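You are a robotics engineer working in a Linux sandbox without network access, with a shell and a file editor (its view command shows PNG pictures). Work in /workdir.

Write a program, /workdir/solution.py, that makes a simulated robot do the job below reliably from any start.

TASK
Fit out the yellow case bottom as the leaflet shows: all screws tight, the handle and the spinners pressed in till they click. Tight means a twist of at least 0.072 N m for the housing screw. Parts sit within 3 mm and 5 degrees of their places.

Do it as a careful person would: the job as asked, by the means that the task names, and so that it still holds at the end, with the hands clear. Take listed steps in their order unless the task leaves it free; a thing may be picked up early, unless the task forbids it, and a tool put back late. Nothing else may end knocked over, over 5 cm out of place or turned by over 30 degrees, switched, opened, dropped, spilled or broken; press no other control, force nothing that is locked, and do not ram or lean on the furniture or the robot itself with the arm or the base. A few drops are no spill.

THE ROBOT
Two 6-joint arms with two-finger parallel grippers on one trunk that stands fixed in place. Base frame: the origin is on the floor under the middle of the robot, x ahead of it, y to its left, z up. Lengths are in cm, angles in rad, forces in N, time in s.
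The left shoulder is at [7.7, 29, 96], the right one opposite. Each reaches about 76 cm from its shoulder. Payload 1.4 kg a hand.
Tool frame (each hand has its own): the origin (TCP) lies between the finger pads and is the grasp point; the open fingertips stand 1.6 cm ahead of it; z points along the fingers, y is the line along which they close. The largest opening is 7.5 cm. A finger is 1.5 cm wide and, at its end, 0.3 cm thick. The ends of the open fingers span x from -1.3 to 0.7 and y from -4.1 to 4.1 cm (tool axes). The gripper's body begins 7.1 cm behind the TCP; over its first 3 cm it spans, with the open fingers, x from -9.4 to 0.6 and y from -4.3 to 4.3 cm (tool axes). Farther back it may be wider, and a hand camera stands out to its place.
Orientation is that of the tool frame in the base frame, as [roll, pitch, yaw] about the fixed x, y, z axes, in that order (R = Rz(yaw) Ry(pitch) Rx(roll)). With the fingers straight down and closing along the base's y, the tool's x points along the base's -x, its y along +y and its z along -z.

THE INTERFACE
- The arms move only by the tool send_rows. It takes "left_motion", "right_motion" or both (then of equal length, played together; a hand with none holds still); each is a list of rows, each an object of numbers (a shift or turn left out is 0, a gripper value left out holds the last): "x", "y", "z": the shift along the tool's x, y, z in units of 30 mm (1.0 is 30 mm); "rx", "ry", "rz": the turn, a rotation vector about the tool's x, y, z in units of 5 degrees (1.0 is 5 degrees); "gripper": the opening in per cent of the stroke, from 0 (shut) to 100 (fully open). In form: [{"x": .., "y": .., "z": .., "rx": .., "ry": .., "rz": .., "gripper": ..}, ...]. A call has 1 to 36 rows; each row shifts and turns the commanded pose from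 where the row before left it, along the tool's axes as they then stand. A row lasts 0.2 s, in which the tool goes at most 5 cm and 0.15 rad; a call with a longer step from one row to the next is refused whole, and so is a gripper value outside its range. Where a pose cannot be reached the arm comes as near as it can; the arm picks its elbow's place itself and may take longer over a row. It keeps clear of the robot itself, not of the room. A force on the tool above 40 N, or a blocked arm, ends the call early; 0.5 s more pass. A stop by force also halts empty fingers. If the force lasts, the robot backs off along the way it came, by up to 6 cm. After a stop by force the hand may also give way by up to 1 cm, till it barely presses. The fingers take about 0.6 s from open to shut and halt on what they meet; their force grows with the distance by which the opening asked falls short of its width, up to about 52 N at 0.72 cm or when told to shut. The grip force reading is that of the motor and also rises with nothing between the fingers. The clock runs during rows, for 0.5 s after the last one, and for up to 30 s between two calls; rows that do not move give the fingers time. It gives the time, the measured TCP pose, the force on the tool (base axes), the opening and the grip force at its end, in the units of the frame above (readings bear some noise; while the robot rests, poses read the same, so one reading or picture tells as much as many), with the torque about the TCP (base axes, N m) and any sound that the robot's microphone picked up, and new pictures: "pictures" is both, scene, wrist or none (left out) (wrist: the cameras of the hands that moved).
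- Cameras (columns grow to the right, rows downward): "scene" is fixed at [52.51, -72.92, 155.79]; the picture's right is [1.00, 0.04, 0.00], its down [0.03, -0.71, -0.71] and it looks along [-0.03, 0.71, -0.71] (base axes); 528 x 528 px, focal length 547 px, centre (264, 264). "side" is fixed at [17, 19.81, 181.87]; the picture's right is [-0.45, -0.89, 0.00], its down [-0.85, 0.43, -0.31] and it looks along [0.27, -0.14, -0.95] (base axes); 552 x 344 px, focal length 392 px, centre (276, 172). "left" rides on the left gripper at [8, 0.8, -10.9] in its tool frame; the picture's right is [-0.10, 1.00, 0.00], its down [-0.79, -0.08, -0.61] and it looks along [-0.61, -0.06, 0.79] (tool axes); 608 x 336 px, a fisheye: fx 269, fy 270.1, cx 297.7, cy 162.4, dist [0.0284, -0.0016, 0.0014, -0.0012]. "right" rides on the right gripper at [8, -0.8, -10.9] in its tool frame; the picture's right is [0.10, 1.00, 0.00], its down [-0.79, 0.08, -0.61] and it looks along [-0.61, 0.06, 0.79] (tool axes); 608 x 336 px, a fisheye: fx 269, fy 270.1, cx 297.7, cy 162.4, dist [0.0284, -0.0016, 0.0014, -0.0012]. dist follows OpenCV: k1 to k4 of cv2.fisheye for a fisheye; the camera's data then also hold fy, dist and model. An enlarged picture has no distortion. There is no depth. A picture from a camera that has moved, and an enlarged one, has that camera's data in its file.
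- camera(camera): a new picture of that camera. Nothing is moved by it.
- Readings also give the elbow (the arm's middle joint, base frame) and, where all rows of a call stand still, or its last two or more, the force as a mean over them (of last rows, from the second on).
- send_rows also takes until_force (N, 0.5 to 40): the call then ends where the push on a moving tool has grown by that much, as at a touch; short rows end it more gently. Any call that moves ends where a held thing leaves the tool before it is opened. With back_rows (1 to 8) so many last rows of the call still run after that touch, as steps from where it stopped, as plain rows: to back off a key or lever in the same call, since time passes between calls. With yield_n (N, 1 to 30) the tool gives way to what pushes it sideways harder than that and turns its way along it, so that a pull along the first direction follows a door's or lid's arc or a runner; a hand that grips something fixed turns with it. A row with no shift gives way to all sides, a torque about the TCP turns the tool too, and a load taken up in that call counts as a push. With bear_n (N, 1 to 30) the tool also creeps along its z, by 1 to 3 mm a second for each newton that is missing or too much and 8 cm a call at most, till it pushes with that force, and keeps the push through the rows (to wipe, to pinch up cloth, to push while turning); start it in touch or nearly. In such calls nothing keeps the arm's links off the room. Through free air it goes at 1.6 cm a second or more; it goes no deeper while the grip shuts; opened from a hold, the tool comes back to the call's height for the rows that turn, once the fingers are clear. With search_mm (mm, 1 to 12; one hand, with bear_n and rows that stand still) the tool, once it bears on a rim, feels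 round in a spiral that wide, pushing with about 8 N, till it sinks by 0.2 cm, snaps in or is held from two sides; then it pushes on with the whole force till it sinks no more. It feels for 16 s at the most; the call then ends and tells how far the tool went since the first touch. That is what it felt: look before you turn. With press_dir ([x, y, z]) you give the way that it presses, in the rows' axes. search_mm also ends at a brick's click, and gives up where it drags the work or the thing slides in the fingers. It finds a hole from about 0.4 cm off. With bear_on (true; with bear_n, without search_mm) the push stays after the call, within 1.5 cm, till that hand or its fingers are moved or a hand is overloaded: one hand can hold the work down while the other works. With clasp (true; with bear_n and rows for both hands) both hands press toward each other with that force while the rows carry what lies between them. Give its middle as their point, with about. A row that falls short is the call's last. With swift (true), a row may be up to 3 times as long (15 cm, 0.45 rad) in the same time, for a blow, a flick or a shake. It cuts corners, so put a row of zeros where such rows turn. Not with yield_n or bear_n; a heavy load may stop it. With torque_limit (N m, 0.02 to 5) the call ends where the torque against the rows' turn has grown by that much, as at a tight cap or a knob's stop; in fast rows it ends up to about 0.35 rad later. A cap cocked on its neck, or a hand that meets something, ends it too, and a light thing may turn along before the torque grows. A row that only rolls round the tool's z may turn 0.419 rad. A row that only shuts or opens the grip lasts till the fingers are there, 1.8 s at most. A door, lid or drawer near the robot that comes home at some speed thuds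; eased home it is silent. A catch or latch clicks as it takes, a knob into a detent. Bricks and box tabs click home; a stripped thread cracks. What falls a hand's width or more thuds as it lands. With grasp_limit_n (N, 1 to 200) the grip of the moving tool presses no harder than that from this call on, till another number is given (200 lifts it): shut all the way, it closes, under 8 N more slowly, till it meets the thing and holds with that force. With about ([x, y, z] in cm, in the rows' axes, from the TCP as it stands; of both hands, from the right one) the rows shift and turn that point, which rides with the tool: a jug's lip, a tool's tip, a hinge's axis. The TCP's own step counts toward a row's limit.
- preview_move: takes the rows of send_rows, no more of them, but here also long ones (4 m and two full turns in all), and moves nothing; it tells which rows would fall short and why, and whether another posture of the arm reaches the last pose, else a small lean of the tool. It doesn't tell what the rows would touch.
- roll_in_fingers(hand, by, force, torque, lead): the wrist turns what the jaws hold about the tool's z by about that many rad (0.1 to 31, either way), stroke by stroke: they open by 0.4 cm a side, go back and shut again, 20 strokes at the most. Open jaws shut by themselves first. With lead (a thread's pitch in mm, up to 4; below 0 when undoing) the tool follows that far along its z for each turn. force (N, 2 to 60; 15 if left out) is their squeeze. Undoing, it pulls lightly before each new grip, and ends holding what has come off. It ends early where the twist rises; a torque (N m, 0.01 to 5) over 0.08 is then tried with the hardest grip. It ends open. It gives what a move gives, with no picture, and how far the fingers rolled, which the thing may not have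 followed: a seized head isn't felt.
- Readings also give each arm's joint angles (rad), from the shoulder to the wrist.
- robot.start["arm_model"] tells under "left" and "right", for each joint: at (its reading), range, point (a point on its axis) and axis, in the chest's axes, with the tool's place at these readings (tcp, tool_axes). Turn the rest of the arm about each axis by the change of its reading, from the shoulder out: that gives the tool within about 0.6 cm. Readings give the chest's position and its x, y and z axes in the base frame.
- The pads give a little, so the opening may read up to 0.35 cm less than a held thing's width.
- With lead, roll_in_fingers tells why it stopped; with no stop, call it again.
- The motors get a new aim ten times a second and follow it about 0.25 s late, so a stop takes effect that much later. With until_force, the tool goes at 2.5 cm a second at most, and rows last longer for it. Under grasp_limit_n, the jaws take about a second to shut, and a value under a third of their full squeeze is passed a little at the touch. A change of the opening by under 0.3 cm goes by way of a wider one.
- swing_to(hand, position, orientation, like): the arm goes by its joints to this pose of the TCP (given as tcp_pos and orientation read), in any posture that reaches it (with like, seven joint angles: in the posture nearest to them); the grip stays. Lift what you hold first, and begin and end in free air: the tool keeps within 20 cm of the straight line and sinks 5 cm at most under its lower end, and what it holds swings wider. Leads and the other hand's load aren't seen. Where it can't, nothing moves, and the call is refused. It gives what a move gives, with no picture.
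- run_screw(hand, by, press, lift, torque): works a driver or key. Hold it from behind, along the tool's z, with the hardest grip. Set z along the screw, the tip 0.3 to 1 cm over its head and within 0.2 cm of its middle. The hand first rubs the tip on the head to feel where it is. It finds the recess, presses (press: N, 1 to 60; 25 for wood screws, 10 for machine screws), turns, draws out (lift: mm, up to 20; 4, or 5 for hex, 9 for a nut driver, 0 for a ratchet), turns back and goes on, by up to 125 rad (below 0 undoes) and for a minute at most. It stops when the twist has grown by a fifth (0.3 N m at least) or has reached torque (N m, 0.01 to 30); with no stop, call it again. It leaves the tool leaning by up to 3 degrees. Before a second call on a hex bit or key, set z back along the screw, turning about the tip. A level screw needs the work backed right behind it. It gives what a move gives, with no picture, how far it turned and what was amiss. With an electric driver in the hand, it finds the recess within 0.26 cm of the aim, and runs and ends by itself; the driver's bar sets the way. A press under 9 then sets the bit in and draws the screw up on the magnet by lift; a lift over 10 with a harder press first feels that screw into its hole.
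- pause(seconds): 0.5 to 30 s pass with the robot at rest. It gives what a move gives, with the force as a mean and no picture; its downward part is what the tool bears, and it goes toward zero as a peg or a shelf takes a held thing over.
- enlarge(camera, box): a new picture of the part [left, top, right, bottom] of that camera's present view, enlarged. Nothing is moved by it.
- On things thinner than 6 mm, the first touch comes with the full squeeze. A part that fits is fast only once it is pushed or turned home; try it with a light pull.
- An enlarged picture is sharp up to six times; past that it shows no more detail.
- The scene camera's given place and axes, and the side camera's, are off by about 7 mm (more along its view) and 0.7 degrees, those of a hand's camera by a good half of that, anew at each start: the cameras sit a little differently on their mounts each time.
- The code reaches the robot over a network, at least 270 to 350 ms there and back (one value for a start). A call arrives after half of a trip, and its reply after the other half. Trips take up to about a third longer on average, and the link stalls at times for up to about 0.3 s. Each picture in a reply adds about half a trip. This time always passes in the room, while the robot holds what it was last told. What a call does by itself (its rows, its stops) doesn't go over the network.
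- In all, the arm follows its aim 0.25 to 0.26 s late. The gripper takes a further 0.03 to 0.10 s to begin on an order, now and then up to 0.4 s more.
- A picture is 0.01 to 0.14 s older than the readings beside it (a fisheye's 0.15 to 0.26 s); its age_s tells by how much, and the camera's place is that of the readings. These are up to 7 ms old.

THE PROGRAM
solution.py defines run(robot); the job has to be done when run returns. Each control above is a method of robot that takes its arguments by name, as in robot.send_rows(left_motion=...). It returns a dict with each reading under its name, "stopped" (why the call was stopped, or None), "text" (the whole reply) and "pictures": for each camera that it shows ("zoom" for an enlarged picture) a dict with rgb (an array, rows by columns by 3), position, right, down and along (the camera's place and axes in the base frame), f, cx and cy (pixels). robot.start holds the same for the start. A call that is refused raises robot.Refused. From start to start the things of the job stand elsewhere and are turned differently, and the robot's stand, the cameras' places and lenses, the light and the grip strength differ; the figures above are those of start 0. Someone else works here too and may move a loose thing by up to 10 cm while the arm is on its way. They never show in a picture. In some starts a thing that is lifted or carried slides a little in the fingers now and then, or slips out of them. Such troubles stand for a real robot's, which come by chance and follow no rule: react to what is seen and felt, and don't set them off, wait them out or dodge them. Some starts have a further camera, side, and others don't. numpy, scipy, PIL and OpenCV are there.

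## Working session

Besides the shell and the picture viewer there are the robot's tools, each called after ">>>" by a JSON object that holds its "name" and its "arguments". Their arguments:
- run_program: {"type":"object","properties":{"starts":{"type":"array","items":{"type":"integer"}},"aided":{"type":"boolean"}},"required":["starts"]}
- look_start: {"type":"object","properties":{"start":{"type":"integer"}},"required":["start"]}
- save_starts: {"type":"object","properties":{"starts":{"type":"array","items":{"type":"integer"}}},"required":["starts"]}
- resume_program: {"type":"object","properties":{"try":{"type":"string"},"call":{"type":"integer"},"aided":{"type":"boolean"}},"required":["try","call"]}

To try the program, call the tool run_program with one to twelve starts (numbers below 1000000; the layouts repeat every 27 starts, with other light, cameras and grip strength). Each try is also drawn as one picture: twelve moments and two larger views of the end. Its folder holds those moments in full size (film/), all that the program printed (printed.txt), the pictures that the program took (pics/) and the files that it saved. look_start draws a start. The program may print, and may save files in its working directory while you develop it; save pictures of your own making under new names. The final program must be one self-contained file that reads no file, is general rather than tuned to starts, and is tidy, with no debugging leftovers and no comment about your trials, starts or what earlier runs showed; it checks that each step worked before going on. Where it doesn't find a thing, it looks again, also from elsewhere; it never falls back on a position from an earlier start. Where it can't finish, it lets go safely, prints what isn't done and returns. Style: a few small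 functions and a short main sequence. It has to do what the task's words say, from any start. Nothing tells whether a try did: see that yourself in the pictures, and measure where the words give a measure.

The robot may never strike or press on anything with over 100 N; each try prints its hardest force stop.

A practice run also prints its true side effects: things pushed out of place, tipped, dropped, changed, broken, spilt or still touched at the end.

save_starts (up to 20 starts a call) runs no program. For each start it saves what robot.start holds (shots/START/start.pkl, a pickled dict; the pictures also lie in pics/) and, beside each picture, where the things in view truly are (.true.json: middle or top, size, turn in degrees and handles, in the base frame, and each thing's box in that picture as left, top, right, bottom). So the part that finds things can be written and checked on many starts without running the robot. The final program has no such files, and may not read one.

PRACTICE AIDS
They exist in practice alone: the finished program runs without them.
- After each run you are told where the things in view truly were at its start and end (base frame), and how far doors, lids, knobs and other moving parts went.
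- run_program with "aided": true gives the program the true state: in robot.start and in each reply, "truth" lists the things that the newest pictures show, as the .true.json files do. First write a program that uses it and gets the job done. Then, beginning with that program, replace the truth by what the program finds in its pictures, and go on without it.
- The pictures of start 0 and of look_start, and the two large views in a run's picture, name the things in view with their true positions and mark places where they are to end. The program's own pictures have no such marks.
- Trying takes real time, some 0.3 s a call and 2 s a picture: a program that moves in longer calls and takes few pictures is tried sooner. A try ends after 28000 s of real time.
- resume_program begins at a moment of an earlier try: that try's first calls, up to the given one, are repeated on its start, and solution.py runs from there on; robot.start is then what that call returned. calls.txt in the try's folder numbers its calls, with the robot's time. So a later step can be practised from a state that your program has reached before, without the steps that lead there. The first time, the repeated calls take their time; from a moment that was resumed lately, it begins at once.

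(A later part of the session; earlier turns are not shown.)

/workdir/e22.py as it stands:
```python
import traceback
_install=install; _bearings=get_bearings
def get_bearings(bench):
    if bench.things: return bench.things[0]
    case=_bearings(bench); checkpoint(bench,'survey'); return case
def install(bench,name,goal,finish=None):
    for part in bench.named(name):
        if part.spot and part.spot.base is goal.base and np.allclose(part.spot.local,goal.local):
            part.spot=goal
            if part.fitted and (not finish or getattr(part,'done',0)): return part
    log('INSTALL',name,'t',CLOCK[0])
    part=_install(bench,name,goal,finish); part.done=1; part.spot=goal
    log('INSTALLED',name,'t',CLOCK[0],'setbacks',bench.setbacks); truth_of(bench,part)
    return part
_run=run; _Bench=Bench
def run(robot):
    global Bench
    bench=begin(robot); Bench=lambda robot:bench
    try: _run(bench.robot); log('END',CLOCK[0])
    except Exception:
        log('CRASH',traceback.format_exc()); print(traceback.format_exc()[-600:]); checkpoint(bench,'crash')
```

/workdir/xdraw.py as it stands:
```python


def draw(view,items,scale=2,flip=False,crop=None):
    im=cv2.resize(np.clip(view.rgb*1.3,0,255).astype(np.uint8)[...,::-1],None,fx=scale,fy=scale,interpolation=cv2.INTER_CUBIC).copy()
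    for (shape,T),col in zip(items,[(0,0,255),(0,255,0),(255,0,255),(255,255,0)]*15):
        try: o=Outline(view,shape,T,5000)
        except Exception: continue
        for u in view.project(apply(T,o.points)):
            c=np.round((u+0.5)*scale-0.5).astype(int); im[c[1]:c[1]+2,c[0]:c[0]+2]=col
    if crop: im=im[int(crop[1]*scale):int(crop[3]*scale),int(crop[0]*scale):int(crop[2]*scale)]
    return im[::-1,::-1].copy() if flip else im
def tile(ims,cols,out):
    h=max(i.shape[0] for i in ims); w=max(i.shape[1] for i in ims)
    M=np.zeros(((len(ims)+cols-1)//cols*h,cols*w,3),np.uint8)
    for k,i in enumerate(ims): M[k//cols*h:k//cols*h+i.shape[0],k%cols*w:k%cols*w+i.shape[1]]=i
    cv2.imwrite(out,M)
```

>>> {"name": "run_program", "arguments": {"starts": [54,55,57,59,60,62,63,65,66,68,69,70], "aided": true}}

```text
start 54: the program ran to its end; ended at 569 s after 247 calls; force stops 0; side effects: none; picture: runs/038_start54/film.png
truly, at the start (base frame, cm): case bottom middle [54.6, 3.3, 76.6], turned -92.0 degrees; swivel bush middle [46.1, -20.1, 75.2], turned -87.0 degrees; swivel bush middle [46.3, -24.1, 75.2], turned -87.0 degrees; wheel housing middle [50.6, 28.9, 75.1], turned -95.0 degrees; wheel housing middle [49.1, 40.1, 75.1], turned 83.0 degrees; swivel bush middle [46.5, -28.1, 75.2], turned -87.0 degrees; wheel housing middle [61.0, 26.5, 75.1], turned -86.0 degrees; swivel bush middle [46.8, -32.1, 75.2], turned -87.0 degrees; wheel housing middle [66.4, 37.5, 75.1], turned 74.0 degrees; housing screw middle [36.6, -26.3, 75.2], turned -73.0 degrees; twin spinner middle [59.4, -24.4, 78.3], turned -121.0 degrees; housing screw middle [37.7, -30.1, 75.2], turned -73.0 degrees; twin spinner middle [54.7, -32.1, 78.3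], turned -121.0 degrees; housing screw middle [38.9, -33.9, 75.2], turned -73.0 degrees; twin spinner middle [67.1, -29.1, 78.3], turned -121.0 degrees; housing screw middle [40.0, -37.8, 75.2], turned -73.0 degrees
truly, at the end (base frame, cm): case bottom middle [54.4, 3.4, 76.6], turned -92.0 degrees; swivel bush middle [46.1, -20.1, 75.2], turned -87.0 degrees; swivel bush middle [46.3, -24.1, 75.2], turned -87.0 degrees; wheel housing middle [47.7, 31.5, 75.1], turned -111.0 degrees; wheel housing middle [47.7, -8.2, 79.9], turned -92.0 degrees; swivel bush middle [46.5, -28.1, 75.2], turned -87.0 degrees; wheel housing middle [61.0, 26.5, 75.1], turned -86.0 degrees; swivel bush middle [46.8, -32.1, 75.2], turned -87.0 degrees; wheel housing middle [66.4, 37.5, 75.1], turned 74.0 degrees; housing screw middle [47.8, -5.8, 79.2], turned -151.0 degrees; twin spinner middle [59.4, -24.4, 78.3], turned -121.0 degrees; housing screw middle [37.8, -30.1, 75.2], turned -74.0 degrees; twin spinner middle [54.7, -32.1, 78.3], turned -121.0 degrees; housing screw middle [38.9, -33.9, 75.2], turned -74.0 degrees; twin spinner middle [67.1, -29.1, 78.3], turned -121.0 degrees; housing screw middle [40.0, -37.8, 75.2], turned -74.0 degrees
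Setback with a housing: the housing isn't where it was
Done: housings, screws, handle, bushes and spinners are fitted.

start 55: the program ran to its end; ended at 738 s after 354 calls; force stops 0; side effects: none; picture: runs/038_start55/film.png
truly, at the start (base frame, cm): case bottom middle [57.4, 1.7, 76.6], turned -91.0 degrees; swivel bush middle [46.6, -19.9, 75.2], turned -86.0 degrees; swivel bush middle [46.9, -23.9, 75.2], turned -86.0 degrees; wheel housing middle [49.6, 27.5, 75.1], turned -90.0 degrees; wheel housing middle [53.4, 39.5, 75.1], turned 103.0 degrees; swivel bush middle [47.2, -27.9, 75.2], turned -86.0 degrees; wheel housing middle [59.4, 25.0, 75.1], turned -90.0 degrees; swivel bush middle [47.5, -31.8, 75.2], turned -86.0 degrees; wheel housing middle [71.5, 34.3, 75.1], turned 77.0 degrees; twin spinner middle [56.9, -26.5, 78.3], turned -107.0 degrees; twin spinner middle [54.2, -35.1, 78.3], turned -107.0 degrees; housing screw middle [37.9, -30.3, 75.2], turned -104.0 degrees; twin spinner middle [65.5, -29.2, 78.3], turned -107.0 degrees; twin spinner middle [62.8, -37.8, 78.3], turned -107.0 degrees; grab handle middle [40.9, 29.4, 75.6], turned -66.0 degrees; cross screwdriver middle [41.2, 7.7, 75.5], turned -86.0 degrees
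truly, at the end (base frame, cm): case bottom middle [57.3, 1.7, 76.6], turned -91.0 degrees; swivel bush middle [46.6, -19.9, 75.2], turned -86.0 degrees; swivel bush middle [46.9, -23.9, 75.2], turned -86.0 degrees; wheel housing middle [51.2, 13.6, 79.9], turned 89.0 degrees; wheel housing middle [63.6, 13.5, 79.9], turned 90.0 degrees; swivel bush middle [47.2, -27.9, 75.2], turned -86.0 degrees; wheel housing middle [63.4, -10.1, 79.9], turned -91.0 degrees; swivel bush middle [47.5, -31.8, 75.2], turned -86.0 degrees; wheel housing middle [50.9, -10.1, 79.9], turned -91.0 degrees; housing screw middle [39.8, -22.5, 75.2], turned -104.0 degrees; twin spinner middle [56.9, -26.5, 78.3], turned -107.0 degrees; housing screw middle [38.8, -26.4, 75.2], turned -104.0 degrees; twin spinner middle [54.2, -35.1, 78.3], turned -107.0 degrees; housing screw middle [37.9, -30.3, 75.2], turned -104.0 degrees; twin spinner middle [65.5, -29.2, 78.3], turned -107.0 degrees; housing screw middle [36.9, -34.2, 75.2], turned -104.0 degrees
Setback with a housing: the housing isn't where it was
Done: housings, screws, handle, bushes and spinners are fitted.

start 57: the program ran to its end; ended at 510 s after 243 calls; force stops 0; side effects: none; picture: runs/038_start57/film.png
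truly, at the start (base frame, cm): case bottom middle [55.2, 2.4, 76.6], turned -83.0 degrees; swivel bush middle [47.0, -21.2, 75.2], turned -90.0 degrees; swivel bush middle [47.0, -25.2, 75.2], turned -90.0 degrees; wheel housing middle [51.7, 29.5, 75.1], turned -98.0 degrees; wheel housing middle [52.8, 40.4, 75.1], turned 94.0 degrees; swivel bush middle [47.0, -29.2, 75.2], turned -90.0 degrees; wheel housing middle [62.0, 29.2, 75.1], turned -84.0 degrees; swivel bush middle [47.0, -33.2, 75.2], turned -90.0 degrees; wheel housing middle [74.8, 30.0, 75.1], turned 100.0 degrees; twin spinner middle [58.6, -25.0, 78.3], turned -123.0 degrees; twin spinner middle [53.7, -32.6, 78.3], turned -123.0 degrees; housing screw middle [38.2, -29.7, 75.2], turned -101.0 degrees; twin spinner middle [66.2, -29.8, 78.3], turned -123.0 degrees; housing screw middle [37.4, -33.6, 75.2], turned -101.0 degrees; twin spinner middle [61.3, -37.4, 78.3], turned -123.0 degrees; grab handle middle [41.7, 34.9, 75.6], turned -117.0 degrees
truly, at the end (base frame, cm): case bottom middle [55.2, 2.4, 76.6], turned -83.0 degrees; swivel bush middle [47.0, -21.2, 75.2], turned -90.0 degrees; swivel bush middle [62.9, -10.2, 80.6], turned -96.0 degrees; wheel housing middle [62.7, -8.7, 79.9], turned -84.0 degrees; wheel housing middle [52.8, 40.4, 75.1], turned 94.0 degrees; swivel bush middle [47.1, -29.2, 75.2], turned -90.0 degrees; wheel housing middle [62.0, 29.2, 75.1], turned -84.0 degrees; swivel bush middle [47.1, -33.2, 75.2], turned -90.0 degrees; wheel housing middle [74.8, 30.0, 75.1], turned 100.0 degrees; housing screw middle [62.4, -6.3, 79.4], turned -99.0 degrees; twin spinner middle [58.6, -25.0, 78.3], turned -123.0 degrees; twin spinner middle [63.1, -11.5, 83.6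], turned -83.0 degrees; twin spinner middle [66.2, -29.8, 78.3], turned -123.0 degrees; twin spinner middle [61.3, -37.4, 78.3], turned -123.0 degrees; grab handle middle [41.7, 34.9, 75.6], turned -117.0 degrees; screw rack middle [38.6, -27.6, 74.6], turned -101.0 degrees
Done: housings, screws, handle, bushes and spinners are fitted.

start 59: the program ran to its end; ended at 702 s after 308 calls; force stops 0; side effects: none; picture: runs/038_start59/film.png
truly, at the start (base frame, cm): case bottom middle [56.1, 1.2, 76.6], turned -90.0 degrees; swivel bush middle [47.8, -23.1, 75.2], turned -89.0 degrees; swivel bush middle [47.9, -27.1, 75.2], turned -89.0 degrees; wheel housing middle [47.5, 26.5, 75.1], turned -93.0 degrees; wheel housing middle [51.5, 37.1, 75.1], turned 102.0 degrees; swivel bush middle [48.0, -31.1, 75.2], turned -89.0 degrees; wheel housing middle [60.8, 26.6, 75.1], turned -97.0 degrees; swivel bush middle [48.0, -35.1, 75.2], turned -89.0 degrees; wheel housing middle [72.3, 29.7, 75.1], turned 96.0 degrees; housing screw middle [37.6, -12.7, 75.2], turned -79.0 degrees; twin spinner middle [54.5, -30.0, 78.3], turned -89.0 degrees; housing screw middle [38.4, -16.6, 75.2], turned -79.0 degrees; twin spinner middle [54.8, -39.0, 78.3], turned -89.0 degrees; housing screw middle [39.2, -20.5, 75.2], turned -79.0 degrees; twin spinner middle [63.5, -29.8, 78.3], turned -89.0 degrees; housing screw middle [39.9, -24.4, 75.2], turned -79.0 degrees
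truly, at the end (base frame, cm): case bottom middle [56.0, 1.1, 76.6], turned -90.0 degrees; swivel bush middle [47.8, -23.1, 75.2], turned -89.0 degrees; swivel bush middle [47.9, -27.1, 75.2], turned -89.0 degrees; wheel housing middle [49.8, -10.7, 79.9], turned -90.0 degrees; wheel housing middle [51.5, 37.1, 75.1], turned 102.0 degrees; swivel bush middle [48.0, -31.1, 75.2], turned -89.0 degrees; wheel housing middle [62.3, -10.8, 79.9], turned -90.0 degrees; swivel bush middle [48.0, -35.1, 75.2], turned -89.0 degrees; wheel housing middle [72.3, 29.7, 75.1], turned 96.0 degrees; housing screw middle [37.7, -12.6, 75.2], turned -78.0 degrees; twin spinner middle [54.5, -30.0, 78.3], turned -89.0 degrees; housing screw middle [38.5, -16.5, 75.2], turned -78.0 degrees; twin spinner middle [54.8, -39.0, 78.3], turned -89.0 degrees; housing screw middle [62.2, -8.3, 79.4], turned -45.0 degrees; twin spinner middle [63.5, -29.8, 78.3], turned -89.0 degrees; housing screw middle [49.8, -8.3, 79.2], turned 163.0 degrees
Done: housings, screws, handle, bushes and spinners are fitted.

start 60: the program ran to its end; ended at 651 s after 300 calls; force stops 0; side effects: none; picture: runs/038_start60/film.png
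truly, at the start (base frame, cm): case bottom middle [54.7, 2.8, 76.6], turned -92.0 degrees; swivel bush middle [46.3, -20.8, 75.2], turned -90.0 degrees; swivel bush middle [46.3, -24.8, 75.2], turned -90.0 degrees; wheel housing middle [53.9, 28.2, 75.1], turned -78.0 degrees; wheel housing middle [49.3, 39.7, 75.1], turned 71.0 degrees; swivel bush middle [46.3, -28.8, 75.2], turned -90.0 degrees; wheel housing middle [63.0, 27.0, 75.1], turned -90.0 degrees; swivel bush middle [46.3, -32.8, 75.2], turned -90.0 degrees; wheel housing middle [62.0, 38.6, 75.1], turned 112.0 degrees; housing screw middle [39.6, -22.1, 75.2], turned -96.0 degrees; twin spinner middle [53.3, -24.4, 78.3], turned -96.0 degrees; housing screw middle [39.1, -26.1, 75.2], turned -96.0 degrees; twin spinner middle [52.3, -33.3, 78.3], turned -96.0 degrees; housing screw middle [38.7, -30.0, 75.2], turned -96.0 degrees; twin spinner middle [62.2, -25.3, 78.3], turned -96.0 degrees; housing screw middle [38.2, -34.0, 75.2], turned -96.0 degrees
truly, at the end (base frame, cm): case bottom middle [54.8, 2.8, 76.6], turned -91.0 degrees; swivel bush middle [46.3, -20.8, 75.2], turned -90.0 degrees; swivel bush middle [46.3, -24.8, 75.2], turned -90.0 degrees; wheel housing middle [48.3, -8.9, 79.9], turned -91.0 degrees; wheel housing middle [49.3, 39.7, 75.1], turned 71.0 degrees; swivel bush middle [46.3, -28.8, 75.2], turned -90.0 degrees; wheel housing middle [60.7, -9.3, 79.9], turned -91.0 degrees; swivel bush middle [46.3, -32.8, 75.2], turned -90.0 degrees; wheel housing middle [62.0, 38.6, 75.1], turned 112.0 degrees; housing screw middle [60.8, -6.8, 79.4], turned -51.0 degrees; twin spinner middle [53.3, -24.4, 78.3], turned -96.0 degrees; housing screw middle [39.2, -26.1, 75.2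], turned -97.0 degrees; twin spinner middle [52.3, -33.3, 78.3], turned -96.0 degrees; housing screw middle [38.7, -30.0, 75.2], turned -97.0 degrees; twin spinner middle [62.2, -25.3, 78.3], turned -96.0 degrees; twin spinner middle [61.3, -34.2, 78.3], turned -96.0 degrees
Done: housings, screws, handle, bushes and spinners are fitted.

start 62: the program ran to its end; ended at 546 s after 236 calls; force stops 0; side effects: none; picture: runs/038_start62/film.png
truly, at the start (base frame, cm): case bottom middle [56.9, 1.0, 76.6], turned -90.0 degrees; swivel bush middle [46.0, -21.0, 75.2], turned -90.0 degrees; swivel bush middle [46.0, -25.0, 75.2], turned -90.0 degrees; wheel housing middle [46.5, 24.4, 75.1], turned -90.0 degrees; wheel housing middle [47.8, 36.3, 75.1], turned 101.0 degrees; swivel bush middle [46.0, -29.0, 75.2], turned -90.0 degrees; wheel housing middle [57.9, 29.9, 75.1], turned -79.0 degrees; swivel bush middle [46.0, -33.0, 75.2], turned -90.0 degrees; wheel housing middle [76.2, 28.8, 75.1], turned 114.0 degrees; housing screw middle [37.9, -25.2, 75.2], turned -76.0 degrees; twin spinner middle [53.1, -29.3, 78.3], turned -59.0 degrees; housing screw middle [38.9, -29.1, 75.2], turned -76.0 degrees; twin spinner middle [57.8, -36.9, 78.3], turned -59.0 degrees; housing screw middle [39.8, -32.9, 75.2], turned -76.0 degrees; twin spinner middle [60.8, -24.6, 78.3], turned -59.0 degrees; housing screw middle [40.8, -36.8, 75.2], turned -76.0 degrees
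truly, at the end (base frame, cm): case bottom middle [56.6, 0.8, 76.6], turned -91.0 degrees; swivel bush middle [46.0, -21.0, 75.2], turned -90.0 degrees; swivel bush middle [46.0, -25.0, 75.2], turned -90.0 degrees; wheel housing middle [46.5, 24.4, 75.1], turned -90.0 degrees; wheel housing middle [47.8, 36.3, 75.1], turned 101.0 degrees; swivel bush middle [46.0, -29.0, 75.2], turned -90.0 degrees; wheel housing middle [50.1, -11.0, 79.9], turned -91.0 degrees; swivel bush middle [46.0, -33.0, 75.2], turned -90.0 degrees; wheel housing middle [76.2, 28.8, 75.1], turned 114.0 degrees; housing screw middle [50.2, -8.6, 79.2], turned -143.0 degrees; twin spinner middle [53.1, -29.3, 78.3], turned -59.0 degrees; housing screw middle [38.9, -29.0, 75.2], turned -76.0 degrees; twin spinner middle [57.8, -36.9, 78.3], turned -59.0 degrees; housing screw middle [39.8, -32.9, 75.2], turned -76.0 degrees; twin spinner middle [60.8, -24.6, 78.3], turned -59.0 degrees; housing screw middle [40.8, -36.8, 75.2], turned -76.0 degrees
Done: housings, screws, handle, bushes and spinners are fitted.

start 63: the program ran to its end; ended at 431 s after 225 calls; force stops 0; side effects: none; picture: runs/038_start63/film.png
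truly, at the start (base frame, cm): case bottom middle [54.6, -9.5, 76.6], turned -95.0 degrees; swivel bush middle [49.9, -31.5, 75.2], turned -84.0 degrees; swivel bush middle [50.3, -35.5, 75.2], turned -84.0 degrees; wheel housing middle [50.9, 17.1, 75.1], turned -103.0 degrees; wheel housing middle [48.7, 27.2, 75.1], turned 101.0 degrees; swivel bush middle [50.7, -39.5, 75.2], turned -84.0 degrees; wheel housing middle [62.1, 15.2, 75.1], turned -120.0 degrees; swivel bush middle [51.1, -43.5, 75.2], turned -84.0 degrees; wheel housing middle [58.5, 28.8, 75.1], turned 102.0 degrees; housing screw middle [38.0, -35.5, 75.2], turned -99.0 degrees; twin spinner middle [57.1, -36.1, 78.3], turned -92.0 degrees; housing screw middle [37.4, -39.5, 75.2], turned -99.0 degrees; twin spinner middle [56.8, -45.1, 78.3], turned -92.0 degrees; housing screw middle [36.8, -43.4, 75.2], turned -99.0 degrees; twin spinner middle [66.1, -36.4, 78.3], turned -92.0 degrees; housing screw middle [36.2, -47.4, 75.2], turned -99.0 degrees
truly, at the end (base frame, cm): case bottom middle [54.5, -9.5, 76.6], turned -95.0 degrees; swivel bush middle [59.6, -23.2, 80.6], turned -95.0 degrees; swivel bush middle [50.3, -35.5, 75.2], turned -84.0 degrees; wheel housing middle [59.7, -21.8, 79.9], turned -95.0 degrees; wheel housing middle [48.7, 27.2, 75.1], turned 101.0 degrees; swivel bush middle [50.7, -39.5, 75.2], turned -84.0 degrees; wheel housing middle [62.1, 15.2, 75.1], turned -120.0 degrees; swivel bush middle [51.1, -43.5, 75.2], turned -84.0 degrees; wheel housing middle [58.5, 28.8, 75.1], turned 102.0 degrees; housing screw middle [59.9, -19.4, 79.4], turned -80.0 degrees; twin spinner middle [59.5, -24.6, 83.6], turned -95.0 degrees; housing screw middle [37.5, -39.5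, 75.2], turned -99.0 degrees; twin spinner middle [56.8, -45.1, 78.3], turned -92.0 degrees; housing screw middle [36.9, -43.4, 75.2], turned -99.0 degrees; twin spinner middle [66.1, -36.4, 78.3], turned -92.0 degrees; housing screw middle [36.2, -47.4, 75.2], turned -99.0 degrees
Done: housings, screws, handle, bushes and spinners are fitted.

start 65: the program ran to its end; ended at 485 s after 242 calls; force stops 0; side effects: none; picture: runs/038_start65/film.png
truly, at the start (base frame, cm): case bottom middle [55.0, 2.2, 76.6], turned -89.0 degrees; swivel bush middle [46.5, -22.2, 75.2], turned -90.0 degrees; swivel bush middle [46.5, -26.2, 75.2], turned -90.0 degrees; wheel housing middle [51.5, 30.8, 75.1], turned -61.0 degrees; wheel housing middle [51.1, 42.2, 75.1], turned 105.0 degrees; swivel bush middle [46.5, -30.2, 75.2], turned -90.0 degrees; wheel housing middle [62.9, 25.6, 75.1], turned -67.0 degrees; swivel bush middle [46.5, -34.2, 75.2], turned -90.0 degrees; wheel housing middle [67.1, 37.0, 75.1], turned 80.0 degrees; housing screw middle [40.0, -18.9, 75.2], turned -95.0 degrees; twin spinner middle [53.7, -27.1, 78.3], turned -60.0 degrees; housing screw middle [39.6, -22.9, 75.2], turned -95.0 degrees; twin spinner middle [58.3, -34.8, 78.3], turned -60.0 degrees; housing screw middle [39.2, -26.9, 75.2], turned -95.0 degrees; twin spinner middle [61.5, -22.5, 78.3], turned -60.0 degrees; housing screw middle [38.8, -30.9, 75.2], turned -95.0 degrees
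truly, at the end (base frame, cm): case bottom middle [54.9, 2.2, 76.6], turned -89.0 degrees; swivel bush middle [46.5, -22.2, 75.2], turned -90.0 degrees; swivel bush middle [46.5, -26.2, 75.2], turned -90.0 degrees; wheel housing middle [61.3, -9.6, 79.9], turned -89.0 degrees; wheel housing middle [51.1, 42.2, 75.1], turned 105.0 degrees; swivel bush middle [46.5, -30.2, 75.2], turned -90.0 degrees; wheel housing middle [62.9, 25.6, 75.1], turned -67.0 degrees; swivel bush middle [61.3, -11.1, 80.6], turned -41.0 degrees; wheel housing middle [67.1, 37.0, 75.1], turned 80.0 degrees; housing screw middle [40.0, -18.9, 75.2], turned -95.0 degrees; twin spinner middle [61.4, -12.4, 83.6], turned -89.0 degrees; housing screw middle [39.6, -22.9, 75.2], turned -95.0 degrees; twin spinner middle [58.3, -34.8, 78.3], turned -60.0 degrees; housing screw middle [39.3, -26.9, 75.2], turned -95.0 degrees; twin spinner middle [61.5, -22.5, 78.3], turned -60.0 degrees; housing screw middle [61.2, -7.2, 79.4], turned -85.0 degrees
Done: housings, screws, handle, bushes and spinners are fitted.

start 66: the program ran to its end; ended at 515 s after 236 calls; force stops 0; side effects: none; picture: runs/038_start66/film.png
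truly, at the start (base frame, cm): case bottom middle [55.2, 2.3, 76.6], turned -93.0 degrees; swivel bush middle [45.9, -20.6, 75.2], turned -89.0 degrees; swivel bush middle [45.9, -24.6, 75.2], turned -89.0 degrees; wheel housing middle [50.5, 29.6, 75.1], turned -121.0 degrees; wheel housing middle [53.7, 42.0, 75.1], turned 58.0 degrees; swivel bush middle [46.0, -28.6, 75.2], turned -89.0 degrees; wheel housing middle [71.5, 28.7, 75.1], turned -102.0 degrees; swivel bush middle [46.0, -32.6, 75.2], turned -89.0 degrees; wheel housing middle [70.9, 39.1, 75.1], turned 115.0 degrees; twin spinner middle [56.4, -27.5, 78.3], turned -110.0 degrees; housing screw middle [40.6, -24.7, 75.2], turned -95.0 degrees; twin spinner middle [53.2, -36.0, 78.3], turned -110.0 degrees; housing screw middle [40.3, -28.7, 75.2], turned -95.0 degrees; twin spinner middle [64.8, -30.6, 78.3], turned -110.0 degrees; housing screw middle [39.9, -32.7, 75.2], turned -95.0 degrees; twin spinner middle [61.7, -39.1, 78.3], turned -110.0 degrees
truly, at the end (base frame, cm): case bottom middle [55.2, 2.3, 76.6], turned -93.0 degrees; swivel bush middle [45.9, -20.6, 75.2], turned -89.0 degrees; swivel bush middle [60.6, -11.3, 80.6], turned -94.0 degrees; wheel housing middle [60.7, -9.9, 79.9], turned -94.0 degrees; wheel housing middle [53.7, 42.0, 75.1], turned 58.0 degrees; swivel bush middle [46.0, -28.6, 75.2], turned -90.0 degrees; wheel housing middle [71.5, 28.7, 75.1], turned -102.0 degrees; swivel bush middle [46.0, -32.6, 75.2], turned -90.0 degrees; wheel housing middle [70.9, 39.1, 75.1], turned 115.0 degrees; twin spinner middle [56.3, -27.5, 78.3], turned -110.0 degrees; twin spinner middle [60.5, -12.7, 83.6], turned -94.0 degrees; housing screw middle [40.3, -28.7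, 75.2], turned -95.0 degrees; twin spinner middle [64.8, -30.6, 78.3], turned -110.0 degrees; housing screw middle [60.9, -7.5, 79.4], turned -87.0 degrees; twin spinner middle [61.7, -39.1, 78.3], turned -110.0 degrees; grab handle middle [38.0, 30.4, 75.6], turned -101.0 degrees
Done: housings, screws, handle, bushes and spinners are fitted.

start 68: the program ran to its end; ended at 652 s after 310 calls; force stops 0; side effects: none; picture: runs/038_start68/film.png
truly, at the start (base frame, cm): case bottom middle [54.7, 2.0, 76.6], turned -85.0 degrees; swivel bush middle [44.0, -22.7, 75.2], turned -76.0 degrees; swivel bush middle [45.0, -26.6, 75.2], turned -76.0 degrees; wheel housing middle [55.3, 27.0, 75.1], turned -89.0 degrees; wheel housing middle [53.3, 42.2, 75.1], turned 88.0 degrees; swivel bush middle [46.0, -30.5, 75.2], turned -76.0 degrees; wheel housing middle [64.9, 29.6, 75.1], turned -69.0 degrees; swivel bush middle [47.0, -34.3, 75.2], turned -76.0 degrees; wheel housing middle [68.6, 41.6, 75.1], turned 70.0 degrees; twin spinner middle [53.5, -30.5, 78.3], turned -75.0 degrees; twin spinner middle [55.8, -39.2, 78.3], turned -75.0 degrees; twin spinner middle [62.1, -28.1, 78.3], turned -75.0 degrees; twin spinner middle [64.5, -36.8, 78.3], turned -75.0 degrees; grab handle middle [41.2, 29.9, 75.6], turned -85.0 degrees; cross screwdriver middle [37.8, -2.5, 75.5], turned -91.0 degrees; screw rack middle [36.9, -22.4, 74.6], turned -90.0 degrees
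truly, at the end (base frame, cm): case bottom middle [54.7, 2.1, 76.6], turned -86.0 degrees; swivel bush middle [44.0, -22.7, 75.2], turned -76.0 degrees; swivel bush middle [45.0, -26.6, 75.2], turned -76.0 degrees; wheel housing middle [47.5, 13.4, 79.9], turned 94.0 degrees; wheel housing middle [60.0, 14.3, 79.9], turned 95.0 degrees; swivel bush middle [46.0, -30.5, 75.2], turned -76.0 degrees; wheel housing middle [61.8, -9.2, 79.9], turned -86.0 degrees; swivel bush middle [47.0, -34.3, 75.2], turned -76.0 degrees; wheel housing middle [49.4, -10.2, 79.9], turned -86.0 degrees; housing screw middle [36.8, -16.4, 75.2], turned -90.0 degrees; twin spinner middle [53.5, -30.5, 78.3], turned -75.0 degrees; housing screw middle [36.9, -20.4, 75.2], turned -90.0 degrees; twin spinner middle [55.8, -39.2, 78.3], turned -75.0 degrees; housing screw middle [36.9, -24.4, 75.2], turned -90.0 degrees; twin spinner middle [62.1, -28.1, 78.3], turned -75.0 degrees; housing screw middle [36.9, -28.4, 75.2], turned -90.0 degrees
Done: housings, screws, handle, bushes and spinners are fitted.

start 69: the program ran to its end; ended at 621 s after 283 calls; force stops 0; side effects: none; picture: runs/038_start69/film.png
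truly, at the start (base frame, cm): case bottom middle [54.6, -0.3, 76.6], turned -91.0 degrees; swivel bush middle [45.6, -26.1, 75.2], turned -68.0 degrees; swivel bush middle [47.1, -29.8, 75.2], turned -68.0 degrees; wheel housing middle [49.8, 28.2, 75.1], turned -56.0 degrees; wheel housing middle [47.8, 40.8, 75.1], turned 89.0 degrees; swivel bush middle [48.6, -33.5, 75.2], turned -68.0 degrees; wheel housing middle [61.1, 27.3, 75.1], turned -105.0 degrees; swivel bush middle [50.1, -37.3, 75.2], turned -68.0 degrees; wheel housing middle [68.6, 41.1, 75.1], turned 115.0 degrees; twin spinner middle [56.3, -26.2, 78.3], turned -92.0 degrees; twin spinner middle [56.0, -35.2, 78.3], turned -92.0 degrees; housing screw middle [35.5, -20.5, 75.2], turned -89.0 degrees; twin spinner middle [65.3, -26.5, 78.3], turned -92.0 degrees; twin spinner middle [65.0, -35.5, 78.3], turned -92.0 degrees; grab handle middle [41.9, 25.5, 75.6], turned -85.0 degrees; cross screwdriver middle [37.6, 1.8, 75.5], turned -81.0 degrees
truly, at the end (base frame, cm): case bottom middle [54.4, -0.4, 76.6], turned -91.0 degrees; swivel bush middle [45.6, -26.1, 75.2], turned -68.0 degrees; swivel bush middle [47.1, -29.8, 75.2], turned -68.0 degrees; wheel housing middle [48.0, -12.0, 79.9], turned -91.0 degrees; wheel housing middle [47.8, 40.8, 75.1], turned 89.0 degrees; swivel bush middle [48.6, -33.5, 75.2], turned -68.0 degrees; wheel housing middle [60.3, -12.3, 79.9], turned -91.0 degrees; swivel bush middle [50.1, -37.3, 75.2], turned -68.0 degrees; wheel housing middle [68.6, 41.1, 75.1], turned 115.0 degrees; housing screw middle [35.6, -12.5, 75.2], turned -90.0 degrees; twin spinner middle [56.3, -26.2, 78.3], turned -92.0 degrees; housing screw middle [60.4, -9.9, 79.4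], turned -74.0 degrees; twin spinner middle [56.0, -35.2, 78.3], turned -92.0 degrees; housing screw middle [35.6, -20.5, 75.2], turned -90.0 degrees; twin spinner middle [65.3, -26.5, 78.3], turned -92.0 degrees; housing screw middle [48.0, -9.6, 79.2], turned 158.0 degrees
Done: housings, screws, handle, bushes and spinners are fitted.

start 70: the program ran to its end; ended at 515 s after 225 calls; force stops 0; side effects: none; picture: runs/038_start70/film.png
truly, at the start (base frame, cm): case bottom middle [54.4, 2.6, 76.6], turned -90.0 degrees; swivel bush middle [46.5, -24.1, 75.2], turned -96.0 degrees; swivel bush middle [46.1, -28.1, 75.2], turned -96.0 degrees; wheel housing middle [51.7, 25.5, 75.1], turned -84.0 degrees; wheel housing middle [49.4, 37.4, 75.1], turned 80.0 degrees; swivel bush middle [45.7, -32.1, 75.2], turned -96.0 degrees; wheel housing middle [60.4, 30.1, 75.1], turned -110.0 degrees; swivel bush middle [45.3, -36.0, 75.2], turned -96.0 degrees; wheel housing middle [69.1, 41.2, 75.1], turned 54.0 degrees; twin spinner middle [55.9, -27.1, 78.3], turned -97.0 degrees; twin spinner middle [54.7, -36.0, 78.3], turned -97.0 degrees; twin spinner middle [64.8, -28.3, 78.3], turned -97.0 degrees; twin spinner middle [63.6, -37.2, 78.3], turned -97.0 degrees; grab handle middle [42.8, 36.2, 75.6], turned -91.0 degrees; cross screwdriver middle [37.0, 2.3, 75.5], turned -98.0 degrees; bush rack middle [45.9, -30.1, 74.6], turned -96.0 degrees
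truly, at the end (base frame, cm): case bottom middle [54.4, 2.6, 76.6], turned -90.0 degrees; swivel bush middle [46.5, -24.1, 75.2], turned -96.0 degrees; swivel bush middle [46.1, -28.1, 75.2], turned -96.0 degrees; wheel housing middle [51.7, 25.5, 75.1], turned -84.0 degrees; wheel housing middle [49.4, 37.4, 75.1], turned 80.0 degrees; swivel bush middle [45.7, -32.1, 75.2], turned -96.0 degrees; wheel housing middle [48.1, -9.3, 79.9], turned -90.0 degrees; swivel bush middle [45.3, -36.0, 75.2], turned -96.0 degrees; wheel housing middle [69.1, 41.2, 75.1], turned 54.0 degrees; housing screw middle [38.2, -14.0, 75.2], turned -82.0 degrees; twin spinner middle [55.9, -27.1, 78.3], turned -97.0 degrees; housing screw middle [38.7, -18.0, 75.2], turned -82.0 degrees; twin spinner middle [54.7, -36.0, 78.3], turned -97.0 degrees; housing screw middle [39.3, -21.9, 75.2], turned -82.0 degrees; twin spinner middle [64.8, -28.3, 78.3], turned -97.0 degrees; housing screw middle [48.2, -6.8, 79.2], turned -166.0 degrees
Done: housings, screws, handle, bushes and spinners are fitted.
```

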